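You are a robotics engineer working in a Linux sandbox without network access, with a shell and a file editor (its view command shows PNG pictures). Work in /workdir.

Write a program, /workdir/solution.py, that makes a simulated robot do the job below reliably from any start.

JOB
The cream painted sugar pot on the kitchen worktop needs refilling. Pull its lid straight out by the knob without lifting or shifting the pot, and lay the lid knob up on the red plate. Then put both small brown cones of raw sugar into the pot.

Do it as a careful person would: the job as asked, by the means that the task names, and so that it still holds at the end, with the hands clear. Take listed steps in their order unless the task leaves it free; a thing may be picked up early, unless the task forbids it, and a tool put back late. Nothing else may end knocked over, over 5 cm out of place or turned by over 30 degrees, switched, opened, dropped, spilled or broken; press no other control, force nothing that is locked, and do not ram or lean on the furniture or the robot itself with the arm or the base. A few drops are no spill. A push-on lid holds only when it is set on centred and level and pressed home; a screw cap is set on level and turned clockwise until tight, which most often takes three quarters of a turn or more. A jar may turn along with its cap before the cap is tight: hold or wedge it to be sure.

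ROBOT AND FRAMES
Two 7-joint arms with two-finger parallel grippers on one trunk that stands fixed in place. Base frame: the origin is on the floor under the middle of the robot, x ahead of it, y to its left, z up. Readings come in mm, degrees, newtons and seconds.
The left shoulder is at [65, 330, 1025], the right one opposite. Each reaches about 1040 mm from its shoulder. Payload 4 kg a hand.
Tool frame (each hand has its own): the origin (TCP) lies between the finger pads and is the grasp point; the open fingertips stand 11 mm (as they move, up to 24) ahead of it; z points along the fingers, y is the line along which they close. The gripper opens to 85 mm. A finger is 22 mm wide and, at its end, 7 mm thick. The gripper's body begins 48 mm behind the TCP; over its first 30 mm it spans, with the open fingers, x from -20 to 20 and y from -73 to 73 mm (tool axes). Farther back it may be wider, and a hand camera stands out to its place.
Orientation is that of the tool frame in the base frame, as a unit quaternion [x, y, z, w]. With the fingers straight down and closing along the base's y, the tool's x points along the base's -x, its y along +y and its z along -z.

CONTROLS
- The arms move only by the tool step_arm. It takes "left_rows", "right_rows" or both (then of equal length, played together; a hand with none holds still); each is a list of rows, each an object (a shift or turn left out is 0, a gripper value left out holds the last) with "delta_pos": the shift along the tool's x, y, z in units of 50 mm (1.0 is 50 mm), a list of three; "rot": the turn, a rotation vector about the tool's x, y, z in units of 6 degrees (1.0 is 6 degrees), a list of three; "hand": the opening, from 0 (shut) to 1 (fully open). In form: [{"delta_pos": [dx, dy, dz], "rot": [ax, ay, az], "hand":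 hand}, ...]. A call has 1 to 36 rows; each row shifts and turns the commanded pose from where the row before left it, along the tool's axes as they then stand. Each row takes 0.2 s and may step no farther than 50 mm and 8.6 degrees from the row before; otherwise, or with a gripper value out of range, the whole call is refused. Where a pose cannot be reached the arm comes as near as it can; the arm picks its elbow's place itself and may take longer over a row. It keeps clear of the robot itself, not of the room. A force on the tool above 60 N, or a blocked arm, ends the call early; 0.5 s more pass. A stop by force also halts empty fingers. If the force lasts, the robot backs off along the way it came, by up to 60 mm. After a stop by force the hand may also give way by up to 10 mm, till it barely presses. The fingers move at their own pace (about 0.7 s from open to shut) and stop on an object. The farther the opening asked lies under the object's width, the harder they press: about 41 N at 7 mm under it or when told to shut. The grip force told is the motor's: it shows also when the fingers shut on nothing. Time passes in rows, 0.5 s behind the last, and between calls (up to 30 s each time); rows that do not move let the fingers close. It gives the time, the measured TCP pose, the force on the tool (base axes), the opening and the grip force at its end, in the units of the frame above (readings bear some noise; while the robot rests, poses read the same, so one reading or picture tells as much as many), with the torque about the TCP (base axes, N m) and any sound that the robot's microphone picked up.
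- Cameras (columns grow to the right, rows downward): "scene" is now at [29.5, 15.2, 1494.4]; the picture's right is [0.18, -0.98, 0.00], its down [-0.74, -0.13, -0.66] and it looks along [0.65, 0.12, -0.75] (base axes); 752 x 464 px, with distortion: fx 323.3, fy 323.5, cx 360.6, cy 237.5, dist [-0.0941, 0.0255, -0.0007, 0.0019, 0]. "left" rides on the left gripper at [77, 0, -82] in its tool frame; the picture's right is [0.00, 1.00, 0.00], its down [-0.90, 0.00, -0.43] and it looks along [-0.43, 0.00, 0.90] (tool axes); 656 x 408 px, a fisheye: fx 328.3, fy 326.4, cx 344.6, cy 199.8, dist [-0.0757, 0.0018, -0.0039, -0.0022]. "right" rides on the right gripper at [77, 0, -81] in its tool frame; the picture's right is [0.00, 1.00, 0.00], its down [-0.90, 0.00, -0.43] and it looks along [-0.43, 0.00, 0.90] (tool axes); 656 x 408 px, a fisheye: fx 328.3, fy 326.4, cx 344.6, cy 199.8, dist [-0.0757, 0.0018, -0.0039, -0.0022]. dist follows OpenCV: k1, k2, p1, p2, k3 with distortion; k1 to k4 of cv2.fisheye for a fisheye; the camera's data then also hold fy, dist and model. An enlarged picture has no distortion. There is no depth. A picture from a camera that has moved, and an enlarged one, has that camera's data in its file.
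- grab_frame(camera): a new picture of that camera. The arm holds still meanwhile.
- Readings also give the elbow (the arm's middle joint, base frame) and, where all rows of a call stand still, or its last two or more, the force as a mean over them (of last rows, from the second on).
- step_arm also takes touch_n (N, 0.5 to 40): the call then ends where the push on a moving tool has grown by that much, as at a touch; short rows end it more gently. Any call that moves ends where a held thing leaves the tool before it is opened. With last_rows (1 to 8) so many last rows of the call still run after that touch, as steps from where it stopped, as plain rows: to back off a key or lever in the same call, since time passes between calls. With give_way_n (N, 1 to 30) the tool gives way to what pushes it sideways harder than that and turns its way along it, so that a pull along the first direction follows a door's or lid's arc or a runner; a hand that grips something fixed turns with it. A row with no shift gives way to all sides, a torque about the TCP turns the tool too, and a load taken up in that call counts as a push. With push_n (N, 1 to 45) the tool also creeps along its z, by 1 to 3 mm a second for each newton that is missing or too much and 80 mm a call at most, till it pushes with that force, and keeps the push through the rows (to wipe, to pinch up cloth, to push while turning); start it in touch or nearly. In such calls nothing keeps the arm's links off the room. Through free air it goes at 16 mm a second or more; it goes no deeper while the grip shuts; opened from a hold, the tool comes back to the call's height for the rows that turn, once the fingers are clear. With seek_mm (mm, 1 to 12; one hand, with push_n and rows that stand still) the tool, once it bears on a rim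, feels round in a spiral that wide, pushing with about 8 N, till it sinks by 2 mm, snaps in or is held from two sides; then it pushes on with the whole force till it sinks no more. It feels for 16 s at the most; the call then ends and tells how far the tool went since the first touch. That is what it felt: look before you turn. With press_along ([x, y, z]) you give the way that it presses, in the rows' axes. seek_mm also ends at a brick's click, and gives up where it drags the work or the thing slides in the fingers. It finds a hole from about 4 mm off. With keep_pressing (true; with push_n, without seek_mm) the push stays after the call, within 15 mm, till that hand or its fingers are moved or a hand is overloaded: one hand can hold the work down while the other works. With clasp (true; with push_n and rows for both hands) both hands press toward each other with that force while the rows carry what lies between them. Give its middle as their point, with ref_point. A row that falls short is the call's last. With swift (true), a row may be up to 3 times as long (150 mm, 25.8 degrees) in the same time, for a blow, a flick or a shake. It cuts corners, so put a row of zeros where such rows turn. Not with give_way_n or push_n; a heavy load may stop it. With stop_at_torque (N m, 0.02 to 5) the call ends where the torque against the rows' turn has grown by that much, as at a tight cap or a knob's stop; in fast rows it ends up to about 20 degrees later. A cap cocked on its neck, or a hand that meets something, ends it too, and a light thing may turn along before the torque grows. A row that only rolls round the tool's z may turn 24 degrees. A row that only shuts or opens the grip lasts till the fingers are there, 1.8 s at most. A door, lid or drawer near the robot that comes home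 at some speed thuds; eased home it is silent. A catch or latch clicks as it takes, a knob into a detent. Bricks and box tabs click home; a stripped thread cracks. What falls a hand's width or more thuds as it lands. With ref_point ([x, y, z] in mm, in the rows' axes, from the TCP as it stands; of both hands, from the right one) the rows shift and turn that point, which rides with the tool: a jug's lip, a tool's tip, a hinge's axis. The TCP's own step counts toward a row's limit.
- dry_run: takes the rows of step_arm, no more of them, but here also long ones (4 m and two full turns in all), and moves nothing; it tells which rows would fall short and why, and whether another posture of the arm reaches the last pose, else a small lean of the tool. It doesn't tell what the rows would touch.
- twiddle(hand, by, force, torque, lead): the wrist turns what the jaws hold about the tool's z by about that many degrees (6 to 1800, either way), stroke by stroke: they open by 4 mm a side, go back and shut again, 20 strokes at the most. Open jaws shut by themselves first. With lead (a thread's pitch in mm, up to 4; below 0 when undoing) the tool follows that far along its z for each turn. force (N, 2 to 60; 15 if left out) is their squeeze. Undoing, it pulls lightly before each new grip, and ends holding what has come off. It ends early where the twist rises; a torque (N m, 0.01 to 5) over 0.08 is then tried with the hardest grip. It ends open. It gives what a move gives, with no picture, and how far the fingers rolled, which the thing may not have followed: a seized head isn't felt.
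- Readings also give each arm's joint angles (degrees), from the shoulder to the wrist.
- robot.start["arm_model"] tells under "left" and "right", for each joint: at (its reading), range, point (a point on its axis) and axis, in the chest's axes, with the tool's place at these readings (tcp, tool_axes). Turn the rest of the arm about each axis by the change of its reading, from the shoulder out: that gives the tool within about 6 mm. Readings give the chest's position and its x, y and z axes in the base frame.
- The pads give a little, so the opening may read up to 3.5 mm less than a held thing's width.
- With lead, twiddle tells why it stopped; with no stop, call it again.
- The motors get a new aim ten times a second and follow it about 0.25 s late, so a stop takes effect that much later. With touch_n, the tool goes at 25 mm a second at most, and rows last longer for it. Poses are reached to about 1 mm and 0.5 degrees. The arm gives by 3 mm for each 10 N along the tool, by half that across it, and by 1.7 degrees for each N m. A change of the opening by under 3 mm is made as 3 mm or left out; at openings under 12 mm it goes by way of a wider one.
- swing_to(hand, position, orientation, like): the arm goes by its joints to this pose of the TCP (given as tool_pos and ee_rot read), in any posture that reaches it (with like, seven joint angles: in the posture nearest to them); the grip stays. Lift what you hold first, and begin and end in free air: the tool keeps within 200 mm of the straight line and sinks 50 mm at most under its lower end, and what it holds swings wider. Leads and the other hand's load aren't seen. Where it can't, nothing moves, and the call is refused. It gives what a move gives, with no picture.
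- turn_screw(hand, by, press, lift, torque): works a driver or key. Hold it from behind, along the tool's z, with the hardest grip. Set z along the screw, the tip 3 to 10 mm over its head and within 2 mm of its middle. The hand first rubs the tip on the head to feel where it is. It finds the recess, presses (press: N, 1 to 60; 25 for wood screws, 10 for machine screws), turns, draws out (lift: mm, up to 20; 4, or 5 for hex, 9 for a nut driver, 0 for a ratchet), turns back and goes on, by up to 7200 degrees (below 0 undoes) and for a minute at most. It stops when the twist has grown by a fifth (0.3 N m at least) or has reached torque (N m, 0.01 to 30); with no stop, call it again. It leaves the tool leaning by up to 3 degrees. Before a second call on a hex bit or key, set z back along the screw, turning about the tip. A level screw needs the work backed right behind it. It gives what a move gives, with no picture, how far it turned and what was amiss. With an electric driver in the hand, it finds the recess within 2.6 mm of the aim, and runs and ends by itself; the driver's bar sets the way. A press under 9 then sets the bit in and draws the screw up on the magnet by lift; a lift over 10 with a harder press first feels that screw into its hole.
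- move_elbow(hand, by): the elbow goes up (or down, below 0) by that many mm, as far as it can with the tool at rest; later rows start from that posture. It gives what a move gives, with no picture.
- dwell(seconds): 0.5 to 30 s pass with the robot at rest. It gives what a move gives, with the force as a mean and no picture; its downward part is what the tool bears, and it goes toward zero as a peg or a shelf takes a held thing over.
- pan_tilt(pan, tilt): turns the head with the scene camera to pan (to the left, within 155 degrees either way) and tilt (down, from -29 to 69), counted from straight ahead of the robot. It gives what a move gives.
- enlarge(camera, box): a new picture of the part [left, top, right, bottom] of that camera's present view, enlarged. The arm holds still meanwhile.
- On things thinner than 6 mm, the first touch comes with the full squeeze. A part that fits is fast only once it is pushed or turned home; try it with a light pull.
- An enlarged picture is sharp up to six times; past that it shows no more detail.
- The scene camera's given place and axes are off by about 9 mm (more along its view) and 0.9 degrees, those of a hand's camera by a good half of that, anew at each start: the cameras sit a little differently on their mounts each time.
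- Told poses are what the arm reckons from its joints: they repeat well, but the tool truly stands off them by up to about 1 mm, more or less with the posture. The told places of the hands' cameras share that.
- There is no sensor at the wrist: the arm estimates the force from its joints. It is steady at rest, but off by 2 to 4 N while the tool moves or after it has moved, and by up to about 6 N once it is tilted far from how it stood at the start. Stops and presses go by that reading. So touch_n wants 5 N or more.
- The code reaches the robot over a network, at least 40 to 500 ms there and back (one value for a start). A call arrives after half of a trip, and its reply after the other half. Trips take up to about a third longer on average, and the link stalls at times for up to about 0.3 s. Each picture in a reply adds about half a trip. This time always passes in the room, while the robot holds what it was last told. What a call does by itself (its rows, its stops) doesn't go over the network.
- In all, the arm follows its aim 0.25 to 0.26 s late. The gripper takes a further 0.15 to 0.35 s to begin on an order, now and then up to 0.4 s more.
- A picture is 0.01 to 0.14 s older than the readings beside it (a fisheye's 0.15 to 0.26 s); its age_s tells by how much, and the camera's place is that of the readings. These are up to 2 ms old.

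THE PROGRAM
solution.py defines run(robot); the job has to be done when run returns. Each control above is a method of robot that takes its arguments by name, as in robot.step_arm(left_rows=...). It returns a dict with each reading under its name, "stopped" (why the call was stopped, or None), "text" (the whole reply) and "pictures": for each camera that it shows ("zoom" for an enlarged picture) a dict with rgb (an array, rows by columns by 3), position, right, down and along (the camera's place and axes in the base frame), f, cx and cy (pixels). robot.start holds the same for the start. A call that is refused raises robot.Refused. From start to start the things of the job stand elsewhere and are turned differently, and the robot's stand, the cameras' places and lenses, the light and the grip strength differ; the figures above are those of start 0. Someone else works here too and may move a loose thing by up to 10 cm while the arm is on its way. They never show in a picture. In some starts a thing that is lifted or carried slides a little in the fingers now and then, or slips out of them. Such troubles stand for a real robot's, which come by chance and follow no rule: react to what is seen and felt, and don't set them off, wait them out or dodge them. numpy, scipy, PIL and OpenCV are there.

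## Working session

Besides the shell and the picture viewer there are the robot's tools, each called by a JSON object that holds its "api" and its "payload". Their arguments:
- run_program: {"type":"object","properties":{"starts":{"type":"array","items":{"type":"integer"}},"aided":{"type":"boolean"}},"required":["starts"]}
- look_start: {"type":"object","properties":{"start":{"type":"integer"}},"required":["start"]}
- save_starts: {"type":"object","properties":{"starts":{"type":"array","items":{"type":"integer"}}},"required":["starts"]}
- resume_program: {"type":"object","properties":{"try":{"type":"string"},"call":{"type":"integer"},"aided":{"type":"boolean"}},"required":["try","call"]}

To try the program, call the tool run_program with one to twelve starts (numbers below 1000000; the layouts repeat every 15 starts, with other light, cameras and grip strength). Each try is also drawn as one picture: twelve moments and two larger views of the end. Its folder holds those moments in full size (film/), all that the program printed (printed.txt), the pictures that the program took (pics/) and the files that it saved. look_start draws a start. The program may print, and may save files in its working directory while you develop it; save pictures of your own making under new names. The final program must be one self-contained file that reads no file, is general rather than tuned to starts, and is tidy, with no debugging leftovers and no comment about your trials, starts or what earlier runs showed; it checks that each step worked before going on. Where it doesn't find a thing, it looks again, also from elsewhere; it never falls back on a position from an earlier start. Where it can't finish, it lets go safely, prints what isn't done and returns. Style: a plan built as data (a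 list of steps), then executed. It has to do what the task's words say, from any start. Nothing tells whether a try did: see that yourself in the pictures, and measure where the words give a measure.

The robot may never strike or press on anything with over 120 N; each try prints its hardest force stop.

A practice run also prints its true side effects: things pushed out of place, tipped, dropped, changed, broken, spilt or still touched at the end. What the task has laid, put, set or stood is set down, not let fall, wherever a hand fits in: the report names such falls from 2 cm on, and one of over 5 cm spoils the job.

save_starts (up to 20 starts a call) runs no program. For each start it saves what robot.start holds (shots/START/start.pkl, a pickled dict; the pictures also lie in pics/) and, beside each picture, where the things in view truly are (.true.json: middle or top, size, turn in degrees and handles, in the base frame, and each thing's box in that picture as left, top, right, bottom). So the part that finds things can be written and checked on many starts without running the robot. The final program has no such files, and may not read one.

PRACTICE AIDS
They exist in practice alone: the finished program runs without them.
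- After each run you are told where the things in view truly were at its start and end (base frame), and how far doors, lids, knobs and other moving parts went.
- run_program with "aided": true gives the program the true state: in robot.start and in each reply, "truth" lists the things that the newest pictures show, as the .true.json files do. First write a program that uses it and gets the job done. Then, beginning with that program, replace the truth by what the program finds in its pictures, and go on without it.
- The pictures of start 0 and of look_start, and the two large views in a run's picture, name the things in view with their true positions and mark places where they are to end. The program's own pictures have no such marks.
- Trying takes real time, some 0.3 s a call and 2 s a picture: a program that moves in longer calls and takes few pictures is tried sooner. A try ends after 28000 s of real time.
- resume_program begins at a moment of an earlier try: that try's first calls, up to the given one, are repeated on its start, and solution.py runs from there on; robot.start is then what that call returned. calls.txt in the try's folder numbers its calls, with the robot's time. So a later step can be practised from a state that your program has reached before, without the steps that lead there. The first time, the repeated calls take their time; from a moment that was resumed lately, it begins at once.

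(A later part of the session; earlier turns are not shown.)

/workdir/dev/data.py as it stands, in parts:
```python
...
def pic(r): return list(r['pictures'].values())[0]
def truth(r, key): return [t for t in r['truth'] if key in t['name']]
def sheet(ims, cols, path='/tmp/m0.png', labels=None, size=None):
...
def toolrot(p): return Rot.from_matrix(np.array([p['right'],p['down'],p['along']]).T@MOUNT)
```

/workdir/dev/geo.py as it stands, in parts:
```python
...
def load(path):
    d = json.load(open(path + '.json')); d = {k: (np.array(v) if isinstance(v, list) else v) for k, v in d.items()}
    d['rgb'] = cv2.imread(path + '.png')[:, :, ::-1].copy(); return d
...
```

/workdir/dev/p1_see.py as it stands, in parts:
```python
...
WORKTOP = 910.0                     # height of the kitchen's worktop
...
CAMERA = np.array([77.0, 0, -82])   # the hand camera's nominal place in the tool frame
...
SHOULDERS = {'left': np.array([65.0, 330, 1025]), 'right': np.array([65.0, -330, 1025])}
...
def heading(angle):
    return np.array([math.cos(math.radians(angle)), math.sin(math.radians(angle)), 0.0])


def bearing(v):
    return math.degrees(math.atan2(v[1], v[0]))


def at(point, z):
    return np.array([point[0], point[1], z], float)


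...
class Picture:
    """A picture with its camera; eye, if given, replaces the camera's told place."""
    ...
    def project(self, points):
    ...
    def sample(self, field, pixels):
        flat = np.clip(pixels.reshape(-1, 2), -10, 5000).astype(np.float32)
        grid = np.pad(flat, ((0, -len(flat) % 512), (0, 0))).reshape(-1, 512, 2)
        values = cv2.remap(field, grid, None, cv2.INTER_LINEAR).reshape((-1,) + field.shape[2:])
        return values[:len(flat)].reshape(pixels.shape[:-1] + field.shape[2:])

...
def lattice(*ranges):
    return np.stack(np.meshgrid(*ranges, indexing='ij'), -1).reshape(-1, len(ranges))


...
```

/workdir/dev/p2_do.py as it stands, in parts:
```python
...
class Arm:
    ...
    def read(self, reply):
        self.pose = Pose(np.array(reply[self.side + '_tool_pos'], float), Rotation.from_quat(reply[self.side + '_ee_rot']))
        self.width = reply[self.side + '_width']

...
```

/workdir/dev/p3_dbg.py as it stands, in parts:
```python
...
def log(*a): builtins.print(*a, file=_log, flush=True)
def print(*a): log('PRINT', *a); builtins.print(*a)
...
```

View /tmp/m0.png

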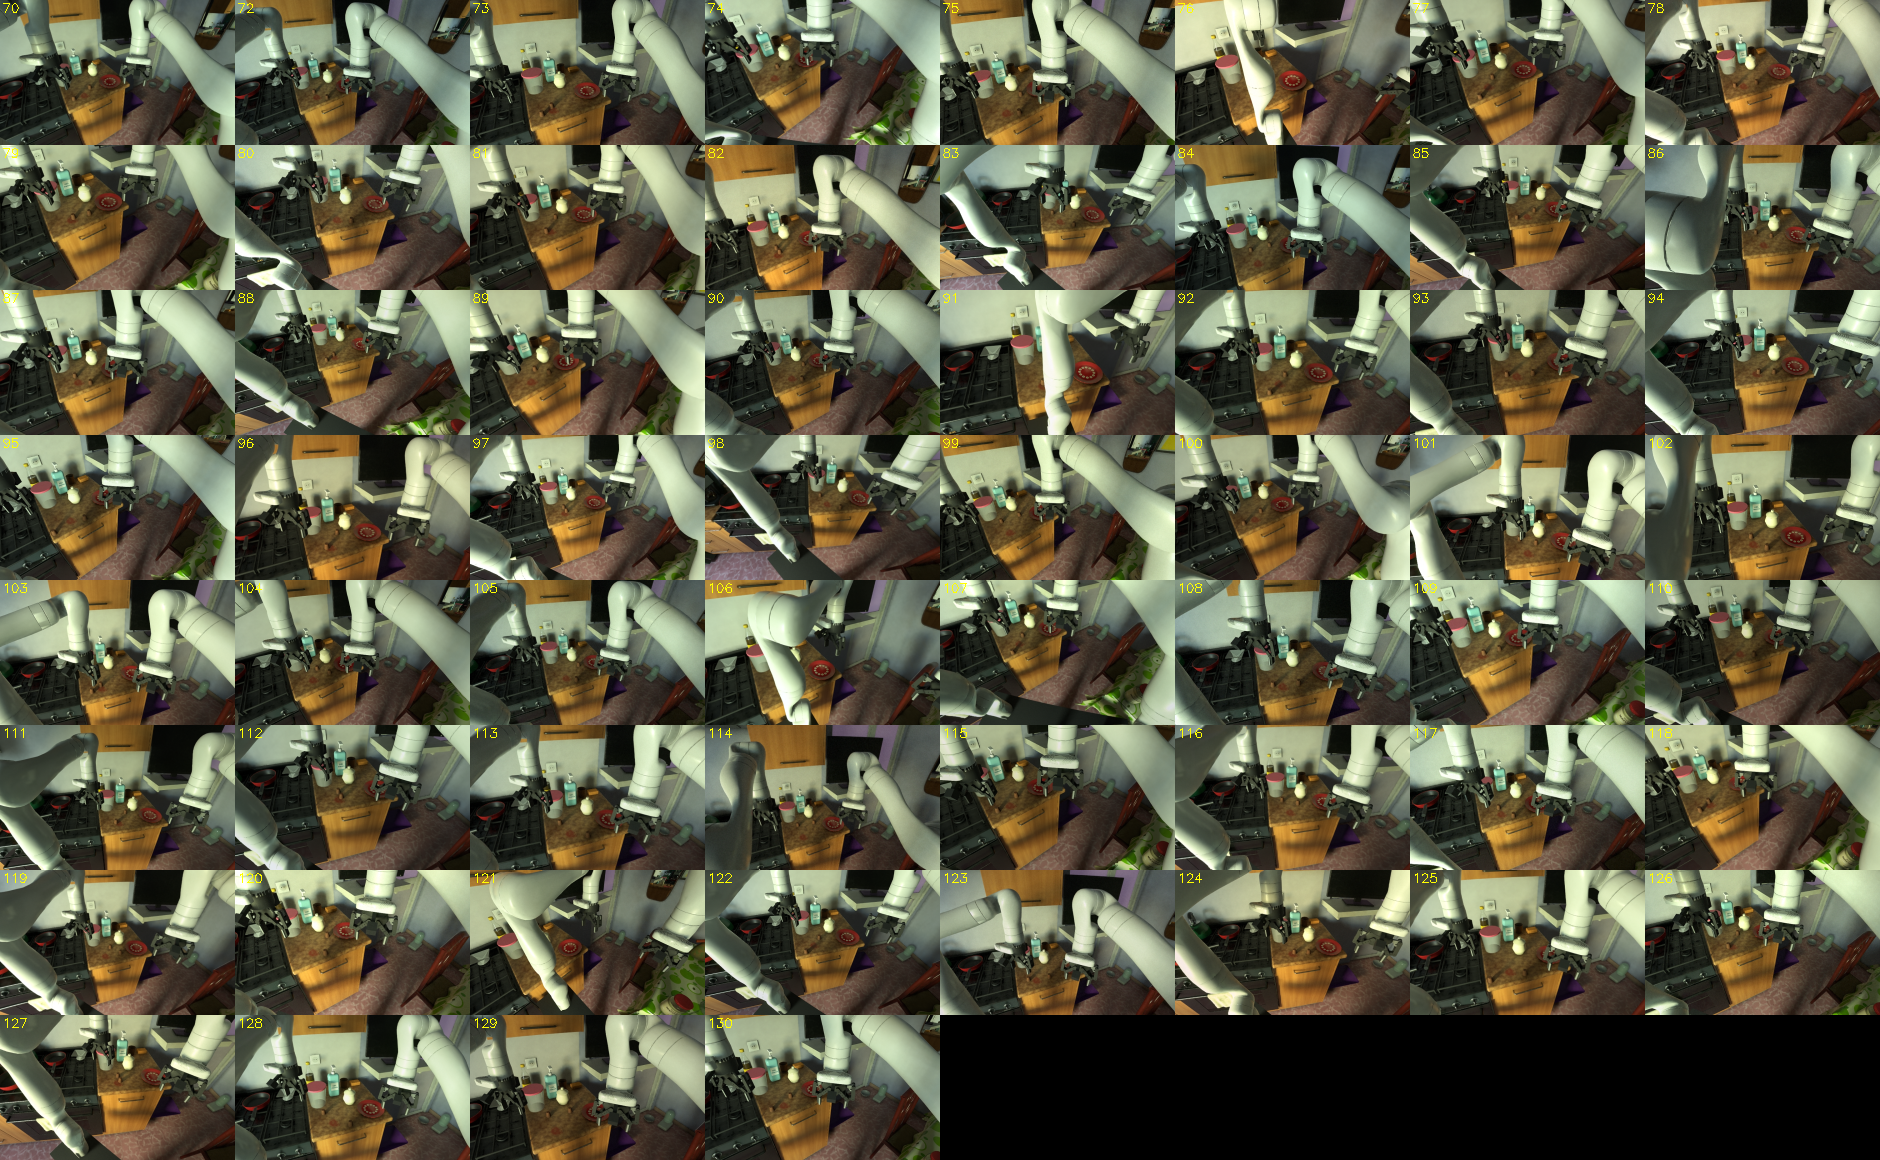

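View /tmp/m1.png

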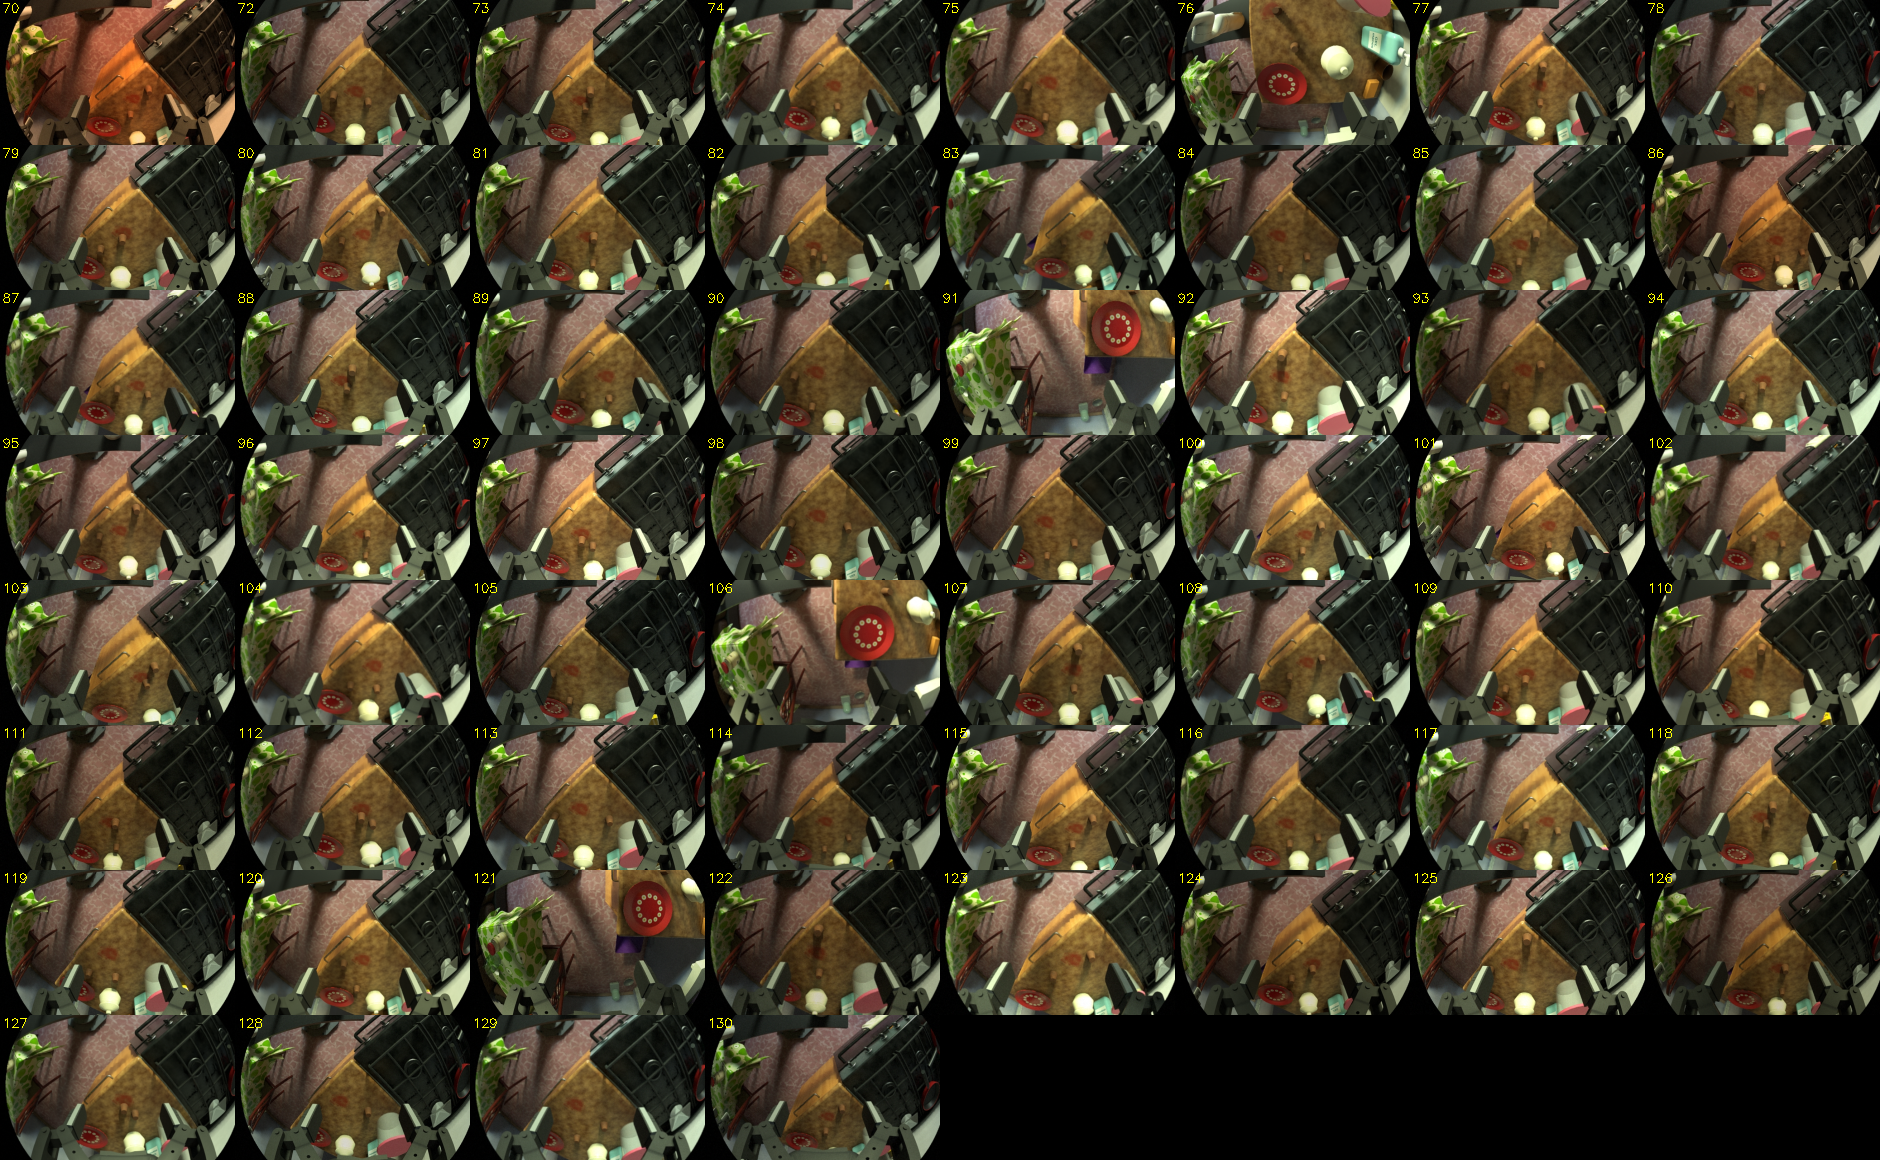

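```bash
cd /workdir/dev; cat > w2.py <<'E'
import pickle,glob,sys,numpy as np
from data import *
ims=[];lab=[]
for n in (70,86,85):
    s=pickle.load(open('/workdir/shots/%d/start.pkl'%n,'rb'))
    for c in ('left','right'):
        ims.append(s['pictures'][c]['rgb']);lab.append('%d %s'%(n,c))
K=pickle.load(open('/workdir/runs/018_start70/keep2.pkl','rb'))
for k in (1,2,3): ims.append(pic(K[k])['rgb']); lab.append('survey %d'%k)
sheet(ims,3,labels=lab,size=(560,348))
E
python3 w2.py
```

```text
(no output)
```

View /tmp/m0.png

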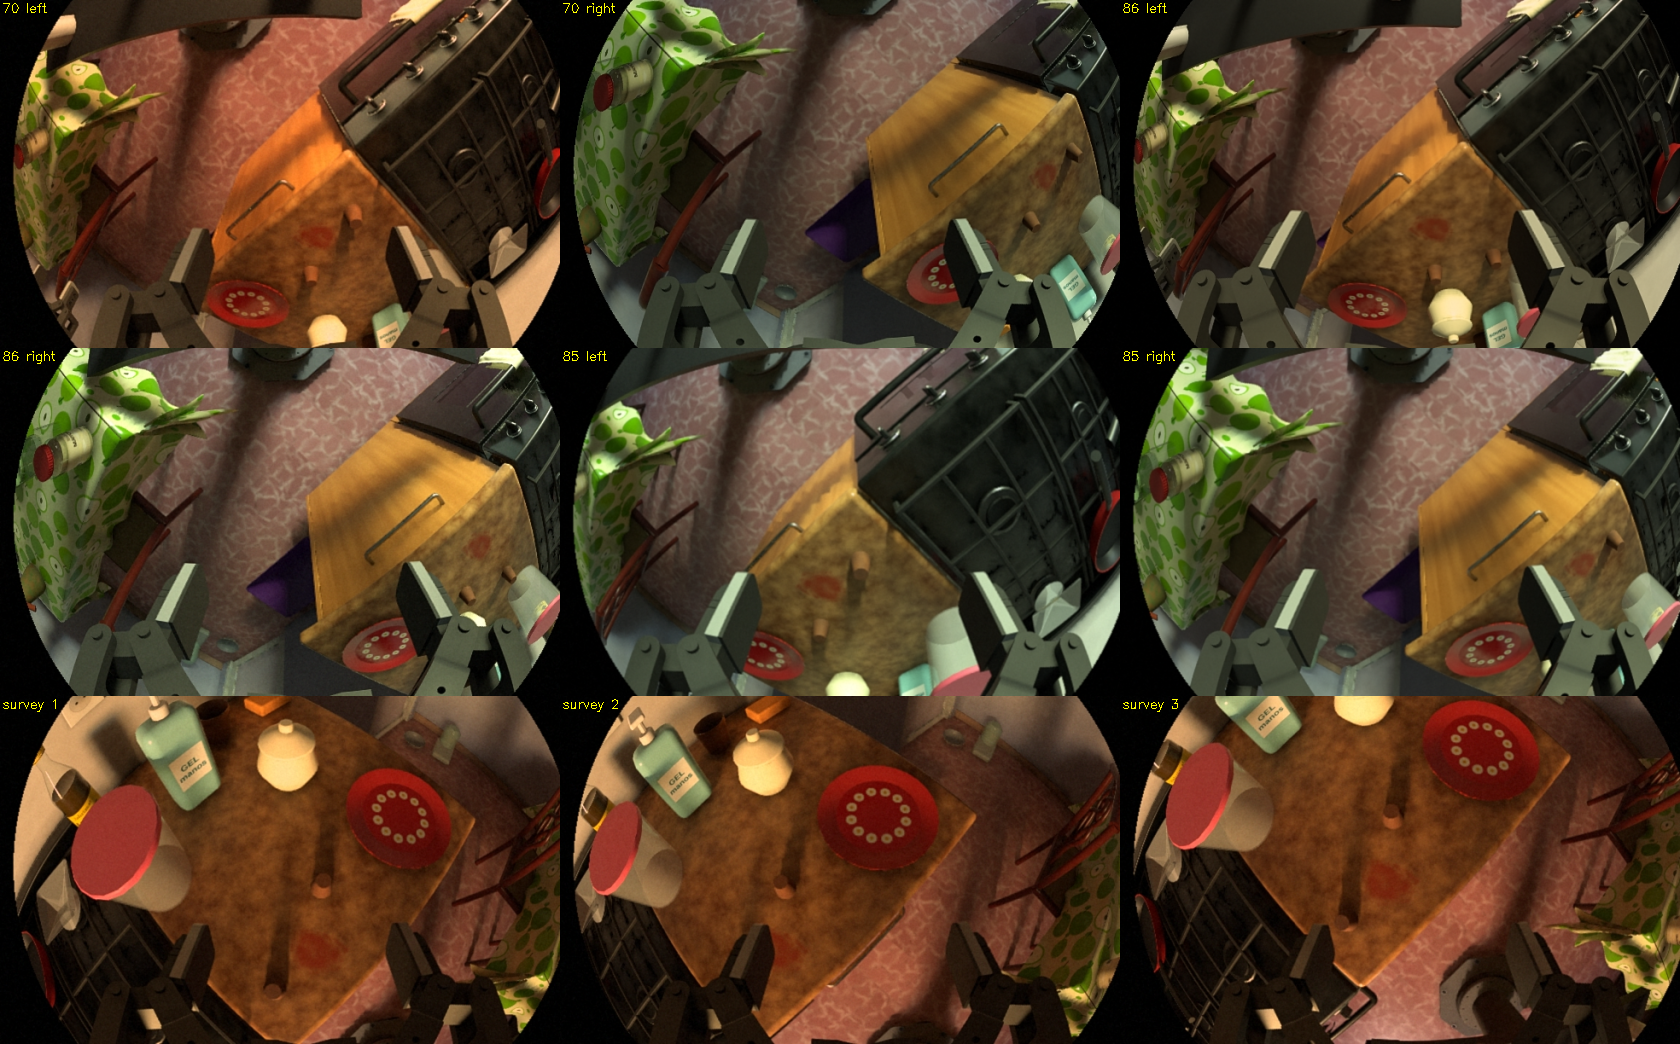

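```bash
cd /workdir/dev; cat > w3.py <<'E'
import pickle,glob,sys,json,numpy as np
from data import *
exec(open('p1_see.py').read())
np.set_printoptions(precision=2,suppress=True,linewidth=200)
ds=sorted(glob.glob('/workdir/shots/*'),key=lambda d:int(d.split('/')[-1]))
def lr(rgb):
    l=np.log(rgb+4); return np.array([np.median(l[:,0]-l[:,1]),np.median(l[:,2]-l[:,1])])
R={}
for d in ds:
    s=pickle.load(open(d+'/start.pkl','rb'))
    T=json.load(open(d+'/pics/000_scene.true.json'))
    if d==ds[0]: print(str(T)[:600])
    row=[]
    for c in ('scene','left','right'):
        P=Picture(s['pictures'][c]); im=P.smooth.reshape(-1,3); ok=(im.max(1)<245)&(im[:,1]>20)
        gw=lr(im[ok])
        br=im[ok][im[ok].sum(1)>np.percentile(im[ok].sum(1),85)]
        f=np.zeros(2)
        if c!='scene':
            rot=Rotation.from_quat(s[c+'_ee_rot']); pos=np.array(s[c+'_tool_pos'])
            pts=np.array([(14,sg*y,z) for sg in(1,-1) for y in np.arange(50,66,2) for z in np.arange(-50,-32,2)])
            px=P.project(pos+rot.apply(pts)); v=P.sample(P.smooth,px); f=lr(v[v[:,1]>5])
        row.append(np.r_[gw,lr(br),f])
    R[d.split('/')[-1]]=np.array(row)
A=np.array(list(R.values()))
for k,c in enumerate(('scene','left','right')):
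    print(c,'median',np.median(A[:,k],0),'std',A[:,k].std(0),'min',A[:,k].min(0),'max',A[:,k].max(0))
    dev=np.abs(A[:,k]-np.median(A[:,k],0)).max(1)
    for i in np.argsort(-dev)[:6]: print('   ',list(R)[i],A[i,k]-np.median(A[:,k],0))
E
python3 w3.py
```

```text
{'time_s': 0.0, 'things': [{'name': 'sugar pot lid', 'centre': [744.0, 433.0, 1022.0], 'size': [90.0, 90.0, 40.0], 'yaw': 115.0, 'tilt': 0, 'foot_top_z': [1002.0, 1042.0], 'box': [245, 136, 278, 160]}, {'name': 'stall plate', 'centre': [773.0, 221.0, 918.0], 'size': [200.0, 173.0, 17.0], 'yaw': -135.0, 'tilt': 0, 'foot_top_z': [910.0, 927.0], 'box': [304, 155, 372, 198]}, {'name': 'small cone of raw sugar', 'centre': [678.0, 337.0, 928.0], 'size': [34.0, 34.0, 36.0], 'yaw': -68.0, 'tilt': 0, 'foot_top_z': [910.0, 946.0], 'box': [285, 182, 297, 199]}, {'name': 'painted sugar pot', 'centre': [74
scene median [-0.06 -0.2  -0.07 -0.2   0.    0.  ] std [0.03 0.02 0.03 0.02 0.   0.  ] min [-0.14 -0.27 -0.15 -0.27  0.    0.  ] max [-0.01 -0.14 -0.02 -0.14  0.    0.  ]
    84 [-0.07  0.06 -0.07  0.05  0.    0.  ]
    12 [ 0.03 -0.07  0.03 -0.07  0.    0.  ]
    72 [-0.07  0.06 -0.06  0.05  0.    0.  ]
    6 [-0.04  0.06 -0.04  0.06  0.    0.  ]
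    124 [ 0.06 -0.05  0.06 -0.05  0.    0.  ]
    76 [ 0.05 -0.02  0.05 -0.02  0.    0.  ]
left median [ 0.08 -0.25  0.12 -0.19 -0.08 -0.26] std [0.08 0.03 0.1  0.03 0.05 0.03] min [-0.04 -0.45 -0.07 -0.37 -0.14 -0.44] max [ 0.46 -0.19  0.51 -0.14  0.27 -0.2 ]
    70 [ 0.38 -0.2   0.39 -0.18  0.35 -0.18]
    76 [ 0.06 -0.06 -0.19 -0.03  0.   -0.02]
    78 [-0.1   0.07 -0.19  0.05 -0.02  0.06]
    108 [-0.04  0.03 -0.19  0.02 -0.03  0.05]
    114 [-0.1   0.02 -0.18  0.   -0.    0.  ]
    119 [-0.02 -0.   -0.17 -0.01 -0.01  0.  ]
right median [ 0.17 -0.28  0.18 -0.22 -0.09 -0.27] std [0.04 0.02 0.05 0.05 0.03 0.02] min [ 0.01 -0.33 -0.03 -0.43 -0.19 -0.32] max [ 0.25 -0.2   0.28 -0.15 -0.   -0.2 ]
    91 [-0.16  0.   -0.21 -0.09  0.02  0.01]
    121 [-0.09 -0.05 -0.05 -0.21  0.04 -0.05]
    1 [-0.12 -0.01 -0.16 -0.19  0.01 -0.01]
    106 [-0.12  0.02 -0.18 -0.13  0.    0.02]
    76 [-0.12  0.02 -0.07  0.01 -0.01  0.02]
    109 [-0.1   0.07 -0.09  0.05 -0.1   0.07]
```

```bash
cd /workdir/dev; cat > w4.py <<'E'
import pickle,glob,sys,json,numpy as np
from data import *
exec(open('p1_see.py').read())
np.set_printoptions(precision=2,suppress=True,linewidth=200,sign=' ')
def lr(rgb):
    l=np.log(rgb+4); return np.array([np.median(l[:,0]-l[:,1]),np.median(l[:,2]-l[:,1])])
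pts=np.array([(14,sg*y,z) for sg in(1,-1) for y in np.arange(50,66,2) for z in np.arange(-50,-32,2)])
for d in sorted(glob.glob('/workdir/runs/*/keep2.pkl')):
    K=pickle.load(open(d,'rb')); s=K[0]
    if 'truth' not in s or '013' in d or '014' in d or '015' in d or '016' in d: continue
    P=Picture(s['pictures']['left']); rot=Rotation.from_quat(s['left_ee_rot']); pos=np.array(s['left_tool_pos'])
    v=P.sample(P.smooth,P.project(pos+rot.apply(pts))); f0=lr(v)
    out=[]
    ks=[k for k in K[1:6] if 'left' in k['pictures']][:2]
    for r in ks:
        p=pic(r); P=Picture(p); rot=toolrot(p); pos=P.eye-rot.apply(CAMERA)
        v=P.sample(P.smooth,P.project(pos+rot.apply(pts))); f=lr(v)
        pot=np.array([t for t in s['truth'] if 'painted' in t['name']][0]['centre']) if [t for t in s['truth'] if 'painted' in t['name']] else np.array(truth(r,'painted')[0]['centre'])
        az=bearing(pot-SHOULDERS['left'])
        w=at(pot-150*heading(az),WORKTOP)+lattice(np.arange(-80,81,8),np.arange(-80,81,8),[0])
        wv=P.sample(P.smooth,P.project(w))
        out.append((f-f0,lr(wv)-f0,int(np.median(v[:,1])),int(np.median(wv[:,1]))))
    print(d.split('/')[-2],f0,*[x for o in out for x in o])
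E
python3 w4.py
```

```text
008_start0 [-0.05 -0.25] [ 0.06 -0.06] [ 0.35 -0.42] 19 70 [ 0.06 -0.06] [ 0.35 -0.4 ] 16 66
009_start1 [-0.09 -0.29] [ 0.04 -0.02] [ 0.38 -0.38] 25 78 [ 0.03 -0.05] [ 0.37 -0.38] 22 71
009_start10 [-0.06 -0.27] [ 0.06 -0.03] [ 0.34 -0.39] 23 77 [ 0.06 -0.06] [ 0.33 -0.37] 21 73
009_start12 [-0.11 -0.27] [ 0.06 -0.06] [ 0.36 -0.41] 19 74 [ 0.05 -0.06] [ 0.35 -0.41] 16 71
009_start13 [-0.08 -0.25] [ 0.07 -0.04] [ 0.35 -0.4 ] 26 75 [ 0.08 -0.04] [ 0.34 -0.38] 22 70
009_start14 [-0.07 -0.24] [ 0.05 -0.07] [ 0.36 -0.44] 24 80 [ 0.05 -0.09] [ 0.35 -0.43] 21 77
009_start15 [-0.12 -0.21] [ 0.04 -0.01] [ 0.34 -0.39] 24 87 [ 0.04 -0.02] [ 0.33 -0.37] 20 86
009_start6 [-0.13 -0.23] [ 0.04 -0.03] [ 0.36 -0.4 ] 19 68 [ 0.04 -0.02] [ 0.35 -0.38] 18 69
009_start8 [-0.1  -0.26] [ 0.05 -0.03] [ 0.36 -0.42] 20 71 [ 0.08 -0.05] [ 0.36 -0.41] 17 70
010_start0 [-0.05 -0.25] [ 0.07 -0.05] [ 0.35 -0.41] 21 76 [ 0.06 -0.06] [ 0.34 -0.4 ] 18 70
011_start17 [-0.08 -0.29] [ 0.06 -0.05] [ 0.37 -0.43] 14 55 [ 0.06 -0.05] [ 0.37 -0.42] 11 51
011_start18 [-0.04 -0.28] [ 0.06 -0.05] [ 0.35 -0.43] 26 78 [ 0.1  -0.07] [ 0.35 -0.44] 18 65
011_start19 [-0.08 -0.3 ] [ 0.06 -0.06] [ 0.37 -0.43] 15 62 [ 0.05 -0.03] [ 0.35 -0.39] 15 69
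011_start20 [-0.09 -0.26] [ 0.07 -0.04] [ 0.34 -0.4 ] 22 73 [ 0.05 -0.07] [ 0.34 -0.4 ] 18 67
011_start22 [-0.09 -0.22] [ 0.06 -0.05] [ 0.35 -0.4 ] 35 82 [ 0.05 -0.1 ] [ 0.35 -0.38] 30 86
011_start24 [-0.04 -0.31] [ 0.06 -0.05] [ 0.36 -0.41] 19 71 [ 0.1  -0.05] [ 0.34 -0.38] 18 76
011_start25 [-0.05 -0.27] [ 0.04 -0.04] [ 0.36 -0.43] 18 55 [ 0.06 -0.04] [ 0.34 -0.41] 17 61
011_start26 [-0.07 -0.23] [ 0.05 -0.01] [ 0.35 -0.4 ] 23 80 [ 0.08 -0.04] [ 0.36 -0.4 ] 20 74
012_start30 [-0.12 -0.25] [ 0.05 -0.03] [ 0.36 -0.4 ] 19 72 [ 0.05 -0.03] [ 0.35 -0.38] 16 72
012_start31 [-0.07 -0.34] [ 0.02  0.  ] [ 0.37 -0.36] 19 70 [ 0.   -0.02] [ 0.37 -0.36] 17 68
012_start32 [-0.1  -0.23] [ 0.05 -0.05] [ 0.37 -0.43] 12 49 [ 0.04 -0.04] [ 0.36 -0.42] 9 46
012_start33 [-0.05 -0.24] [ 0.05 -0.04] [ 0.35 -0.43] 19 65 [ 0.07 -0.05] [ 0.35 -0.41] 18 66
012_start36 [-0.14 -0.23] [ 0.05 -0.03] [ 0.37 -0.41] 21 71 [ 0.06 -0.05] [ 0.36 -0.41] 16 67
012_start39 [-0.07 -0.26] [ 0.05 -0.03] [ 0.36 -0.43] 15 59 [ 0.05 -0.02] [ 0.35 -0.39] 17 67
012_start40 [-0.13 -0.23] [ 0.02 -0.02] [ 0.34 -0.39] 18 74 [ 0.01 -0.02] [ 0.32 -0.35] 15 79
012_start42 [-0.06 -0.26] [ 0.05 -0.05] [ 0.36 -0.4 ] 21 79 [ 0.06 -0.04] [ 0.35 -0.38] 19 81
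017_start45 [-0.06 -0.27] [ 0.07 -0.06] [ 0.35 -0.42] 30 89 [ 0.08 -0.08] [ 0.34 -0.43] 23 72
017_start46 [-0.11 -0.26] [-0. -0.] [ 0.37 -0.4 ] 20 66 [-0.   -0.02] [ 0.37 -0.38] 22 77
017_start47 [-0.09 -0.26] [ 0.08 -0.08] [ 0.37 -0.43] 18 57 [ 0.07 -0.07] [ 0.37 -0.44] 14 50
017_start51 [-0.16 -0.22] [ 0.04 -0.04] [ 0.35 -0.39] 22 79 [ 0.02 -0.07] [ 0.35 -0.39] 17 73
017_start55 [-0.1  -0.26] [ 0.03 -0.04] [ 0.33 -0.4 ] 22 75 [ 0.03 -0.05] [ 0.31 -0.37] 18 70
017_start57 [-0.07 -0.27] [ 0.07 -0.05] [ 0.36 -0.41] 18 69 [ 0.07 -0.01] [ 0.35 -0.39] 18 75
018_start60 [-0.06 -0.25] [ 0.06 -0.03] [ 0.35 -0.42] 19 67 [ 0.06 -0.07] [ 0.35 -0.42] 14 55
018_start61 [-0.03 -0.32] [ 0.04 -0.03] [ 0.37 -0.39] 21 67 [ 0.03 -0.03] [ 0.37 -0.36] 25 76
018_start63 [-0.08 -0.29] [ 0.06 -0.03] [ 0.35 -0.4 ] 26 80 [ 0.05 -0.03] [ 0.35 -0.38] 20 75
018_start66 [-0.06 -0.23] [ 0.07 -0.07] [ 0.37 -0.45] 20 63 [ 0.05 -0.08] [ 0.36 -0.43] 17 65
018_start70 [ 0.27 -0.44] [ 0.15 -0.1 ] [ 0.35 -0.48] 13 55 [ 0.15 -0.1 ] [ 0.33 -0.44] 13 56
018_start71 [-0.13 -0.23] [ 0.04 -0.02] [ 0.35 -0.41] 19 68 [ 0.03 -0.07] [ 0.35 -0.4 ] 17 67
```

{"api": "save_starts", "payload": {"starts": [131,132,133,134,135,136,137,138,139,140,141,142,143,144,145,146,147,148,149,150]}}

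```text
shots/131: start.pkl, pics/000_scene.true.json, pics/000_right.true.json, pics/000_left.true.json
shots/132: start.pkl, pics/000_scene.true.json, pics/000_right.true.json, pics/000_left.true.json
shots/133: start.pkl, pics/000_scene.true.json, pics/000_right.true.json, pics/000_left.true.json
shots/134: start.pkl, pics/000_scene.true.json, pics/000_right.true.json, pics/000_left.true.json
shots/135: start.pkl, pics/000_scene.true.json, pics/000_right.true.json, pics/000_left.true.json
shots/136: start.pkl, pics/000_scene.true.json, pics/000_right.true.json, pics/000_left.true.json
shots/137: start.pkl, pics/000_scene.true.json, pics/000_right.true.json, pics/000_left.true.json
shots/138: start.pkl, pics/000_scene.true.json, pics/000_right.true.json, pics/000_left.true.json
shots/139: start.pkl, pics/000_scene.true.json, pics/000_right.true.json, pics/000_left.true.json
shots/140: start.pkl, pics/000_scene.true.json, pics/000_right.true.json, pics/000_left.true.json
shots/141: start.pkl, pics/000_scene.true.json, pics/000_right.true.json, pics/000_left.true.json
shots/142: start.pkl, pics/000_scene.true.json, pics/000_right.true.json, pics/000_left.true.json
shots/143: start.pkl, pics/000_scene.true.json, pics/000_right.true.json, pics/000_left.true.json
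shots/144: start.pkl, pics/000_scene.true.json, pics/000_right.true.json, pics/000_left.true.json
shots/145: start.pkl, pics/000_scene.true.json, pics/000_right.true.json, pics/000_left.true.json
shots/146: start.pkl, pics/000_scene.true.json, pics/000_right.true.json, pics/000_left.true.json
shots/147: start.pkl, pics/000_scene.true.json, pics/000_right.true.json, pics/000_left.true.json
shots/148: start.pkl, pics/000_scene.true.json, pics/000_right.true.json, pics/000_left.true.json
shots/149: start.pkl, pics/000_scene.true.json, pics/000_right.true.json, pics/000_left.true.json
shots/150: start.pkl, pics/000_scene.true.json, pics/000_right.true.json, pics/000_left.true.json
```

{"api": "save_starts", "payload": {"starts": [151,152,153,154,155,156,157,158,159,160,161,162,163,164,165,166,167,168,169,170]}}

```text
shots/151: start.pkl, pics/000_scene.true.json, pics/000_right.true.json, pics/000_left.true.json
shots/152: start.pkl, pics/000_scene.true.json, pics/000_right.true.json, pics/000_left.true.json
shots/153: start.pkl, pics/000_scene.true.json, pics/000_right.true.json, pics/000_left.true.json
shots/154: start.pkl, pics/000_scene.true.json, pics/000_right.true.json, pics/000_left.true.json
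shots/155: start.pkl, pics/000_scene.true.json, pics/000_right.true.json, pics/000_left.true.json
shots/156: start.pkl, pics/000_scene.true.json, pics/000_right.true.json, pics/000_left.true.json
shots/157: start.pkl, pics/000_scene.true.json, pics/000_right.true.json, pics/000_left.true.json
shots/158: start.pkl, pics/000_scene.true.json, pics/000_right.true.json, pics/000_left.true.json
shots/159: start.pkl, pics/000_scene.true.json, pics/000_right.true.json, pics/000_left.true.json
shots/160: start.pkl, pics/000_scene.true.json, pics/000_right.true.json, pics/000_left.true.json
shots/161: start.pkl, pics/000_scene.true.json, pics/000_right.true.json, pics/000_left.true.json
shots/162: start.pkl, pics/000_scene.true.json, pics/000_right.true.json, pics/000_left.true.json
shots/163: start.pkl, pics/000_scene.true.json, pics/000_right.true.json, pics/000_left.true.json
shots/164: start.pkl, pics/000_scene.true.json, pics/000_right.true.json, pics/000_left.true.json
shots/165: start.pkl, pics/000_scene.true.json, pics/000_right.true.json, pics/000_left.true.json
shots/166: start.pkl, pics/000_scene.true.json, pics/000_right.true.json, pics/000_left.true.json
shots/167: start.pkl, pics/000_scene.true.json, pics/000_right.true.json, pics/000_left.true.json
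shots/168: start.pkl, pics/000_scene.true.json, pics/000_right.true.json, pics/000_left.true.json
shots/169: start.pkl, pics/000_scene.true.json, pics/000_right.true.json, pics/000_left.true.json
shots/170: start.pkl, pics/000_scene.true.json, pics/000_right.true.json, pics/000_left.true.json
```

{"api": "save_starts", "payload": {"starts": [171,172,173,174,175,176,177,178,179,180,181,182,183,184,185,186,187,188,189,190]}}

```text
shots/171: start.pkl, pics/000_scene.true.json, pics/000_right.true.json, pics/000_left.true.json
shots/172: start.pkl, pics/000_scene.true.json, pics/000_right.true.json, pics/000_left.true.json
shots/173: start.pkl, pics/000_scene.true.json, pics/000_right.true.json, pics/000_left.true.json
shots/174: start.pkl, pics/000_scene.true.json, pics/000_right.true.json, pics/000_left.true.json
shots/175: start.pkl, pics/000_scene.true.json, pics/000_right.true.json, pics/000_left.true.json
shots/176: start.pkl, pics/000_scene.true.json, pics/000_right.true.json, pics/000_left.true.json
shots/177: start.pkl, pics/000_scene.true.json, pics/000_right.true.json, pics/000_left.true.json
shots/178: start.pkl, pics/000_scene.true.json, pics/000_right.true.json, pics/000_left.true.json
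shots/179: start.pkl, pics/000_scene.true.json, pics/000_right.true.json, pics/000_left.true.json
shots/180: start.pkl, pics/000_scene.true.json, pics/000_right.true.json, pics/000_left.true.json
shots/181: start.pkl, pics/000_scene.true.json, pics/000_right.true.json, pics/000_left.true.json
shots/182: start.pkl, pics/000_scene.true.json, pics/000_right.true.json, pics/000_left.true.json
shots/183: start.pkl, pics/000_scene.true.json, pics/000_right.true.json, pics/000_left.true.json
shots/184: start.pkl, pics/000_scene.true.json, pics/000_right.true.json, pics/000_left.true.json
shots/185: start.pkl, pics/000_scene.true.json, pics/000_right.true.json, pics/000_left.true.json
shots/186: start.pkl, pics/000_scene.true.json, pics/000_right.true.json, pics/000_left.true.json
shots/187: start.pkl, pics/000_scene.true.json, pics/000_right.true.json, pics/000_left.true.json
shots/188: start.pkl, pics/000_scene.true.json, pics/000_right.true.json, pics/000_left.true.json
shots/189: start.pkl, pics/000_scene.true.json, pics/000_right.true.json, pics/000_left.true.json
shots/190: start.pkl, pics/000_scene.true.json, pics/000_right.true.json, pics/000_left.true.json
```

```bash
cd /workdir/dev; cat > w5.py <<'E'
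import pickle,glob,sys,json,numpy as np
from data import *
exec(open('p1_see.py').read())
np.set_printoptions(precision=2,suppress=True,linewidth=200)
ds=sorted(glob.glob('/workdir/shots/*'),key=lambda d:int(d.split('/')[-1]))
def lr(rgb):
    l=np.log(rgb+4); return np.array([np.median(l[:,0]-l[:,1]),np.median(l[:,2]-l[:,1])])
R={}
pts=np.array([(14,sg*y,z) for sg in(1,-1) for y in np.arange(50,66,2) for z in np.arange(-50,-32,2)])
for d in ds:
    s=pickle.load(open(d+'/start.pkl','rb'))
    row=[]
    for c in ('scene','left','right'):
        P=Picture(s['pictures'][c]); im=P.smooth.reshape(-1,3); ok=(im.max(1)<245)&(im[:,1]>20)
        f=lr(im[ok]); br=np.mean(im[:,1])
        g=P.rgb[100:330,200:480,1]
        hp=g-cv2.medianBlur(g.astype(np.uint8),3); noise=np.mean(np.minimum(abs(hp),6))
        g1=cv2.GaussianBlur(g,(0,0),.7); g2=cv2.GaussianBlur(g,(0,0),2)
        e=lambda g:np.percentile(np.hypot(*np.gradient(g)),99.5)
        if c!='scene':
            rot=Rotation.from_quat(s[c+'_ee_rot']); pos=np.array(s[c+'_tool_pos'])
            px=P.project(pos+rot.apply(pts)); v=P.sample(P.smooth,px); f=lr(v)
        row.append(np.r_[f,np.log(br),noise,e(g1)/e(g2)])
    R[d.split('/')[-1]]=np.array(row)
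A=np.array(list(R.values())); N=list(R)
for k,c in enumerate(('scene','left','right')):
    print(c,'median',np.median(A[:,k],0),'std',A[:,k].std(0))
    for j,n in enumerate(('r','b','bright','noise','sharp')):
        o=np.argsort(A[:,k,j]); print('   ',n,' '.join('%s:%.2f'%(N[i],A[i,k,j]) for i in o[:4]),'...',' '.join('%s:%.2f'%(N[i],A[i,k,j]) for i in o[-4:]))
E
python3 w5.py
```

```text
scene median [-0.07 -0.21  4.59  1.09  1.83] std [0.03 0.03 0.09 0.26 0.12]
    r 141:-0.19 84:-0.14 72:-0.13 182:-0.12 ... 124:-0.01 189:-0.01 143:-0.00 173:0.01
    b 12:-0.27 189:-0.27 167:-0.25 124:-0.25 ... 84:-0.15 72:-0.15 186:-0.15 6:-0.14
    bright 110:4.37 159:4.40 1:4.40 172:4.42 ... 101:4.79 174:4.80 7:4.81 137:4.86
    noise 106:0.58 91:0.66 131:0.68 187:0.68 ... 149:1.61 148:1.61 139:1.61 108:1.64
    sharp 163:1.57 131:1.61 70:1.61 81:1.63 ... 172:2.09 94:2.12 142:2.14 159:2.19
left median [-0.09 -0.26  4.16  0.86  1.61] std [0.04 0.03 0.13 0.25 0.13]
    r 167:-0.17 169:-0.15 175:-0.15 168:-0.14 ... 176:-0.03 5:-0.01 86:0.04 70:0.27
    b 70:-0.44 106:-0.33 151:-0.33 140:-0.32 ... 164:-0.20 108:-0.20 78:-0.20 141:-0.18
    bright 144:3.75 126:3.84 122:3.87 180:3.87 ... 76:4.40 92:4.41 91:4.42 136:4.56
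    noise 160:0.41 167:0.44 186:0.45 157:0.46 ... 122:1.36 111:1.38 149:1.38 125:1.39
    sharp 75:1.39 104:1.39 135:1.39 129:1.39 ... 132:1.86 124:1.90 86:1.94 13:2.02
right median [-0.09 -0.27  4.29  0.74  1.62] std [0.03 0.02 0.1  0.25 0.11]
    r 169:-0.21 109:-0.19 171:-0.14 133:-0.14 ... 142:-0.03 99:-0.03 101:-0.01 11:-0.00
    b 121:-0.32 156:-0.32 98:-0.31 139:-0.31 ... 6:-0.21 95:-0.20 109:-0.20 90:-0.20
    bright 131:4.01 144:4.06 105:4.13 70:4.13 ... 128:4.50 117:4.53 153:4.56 112:4.80
    noise 144:0.39 126:0.43 155:0.43 188:0.45 ... 80:1.33 186:1.34 176:1.37 151:1.38
    sharp 73:1.33 126:1.39 144:1.40 139:1.43 ... 134:1.83 184:1.85 12:1.88 92:1.95
```

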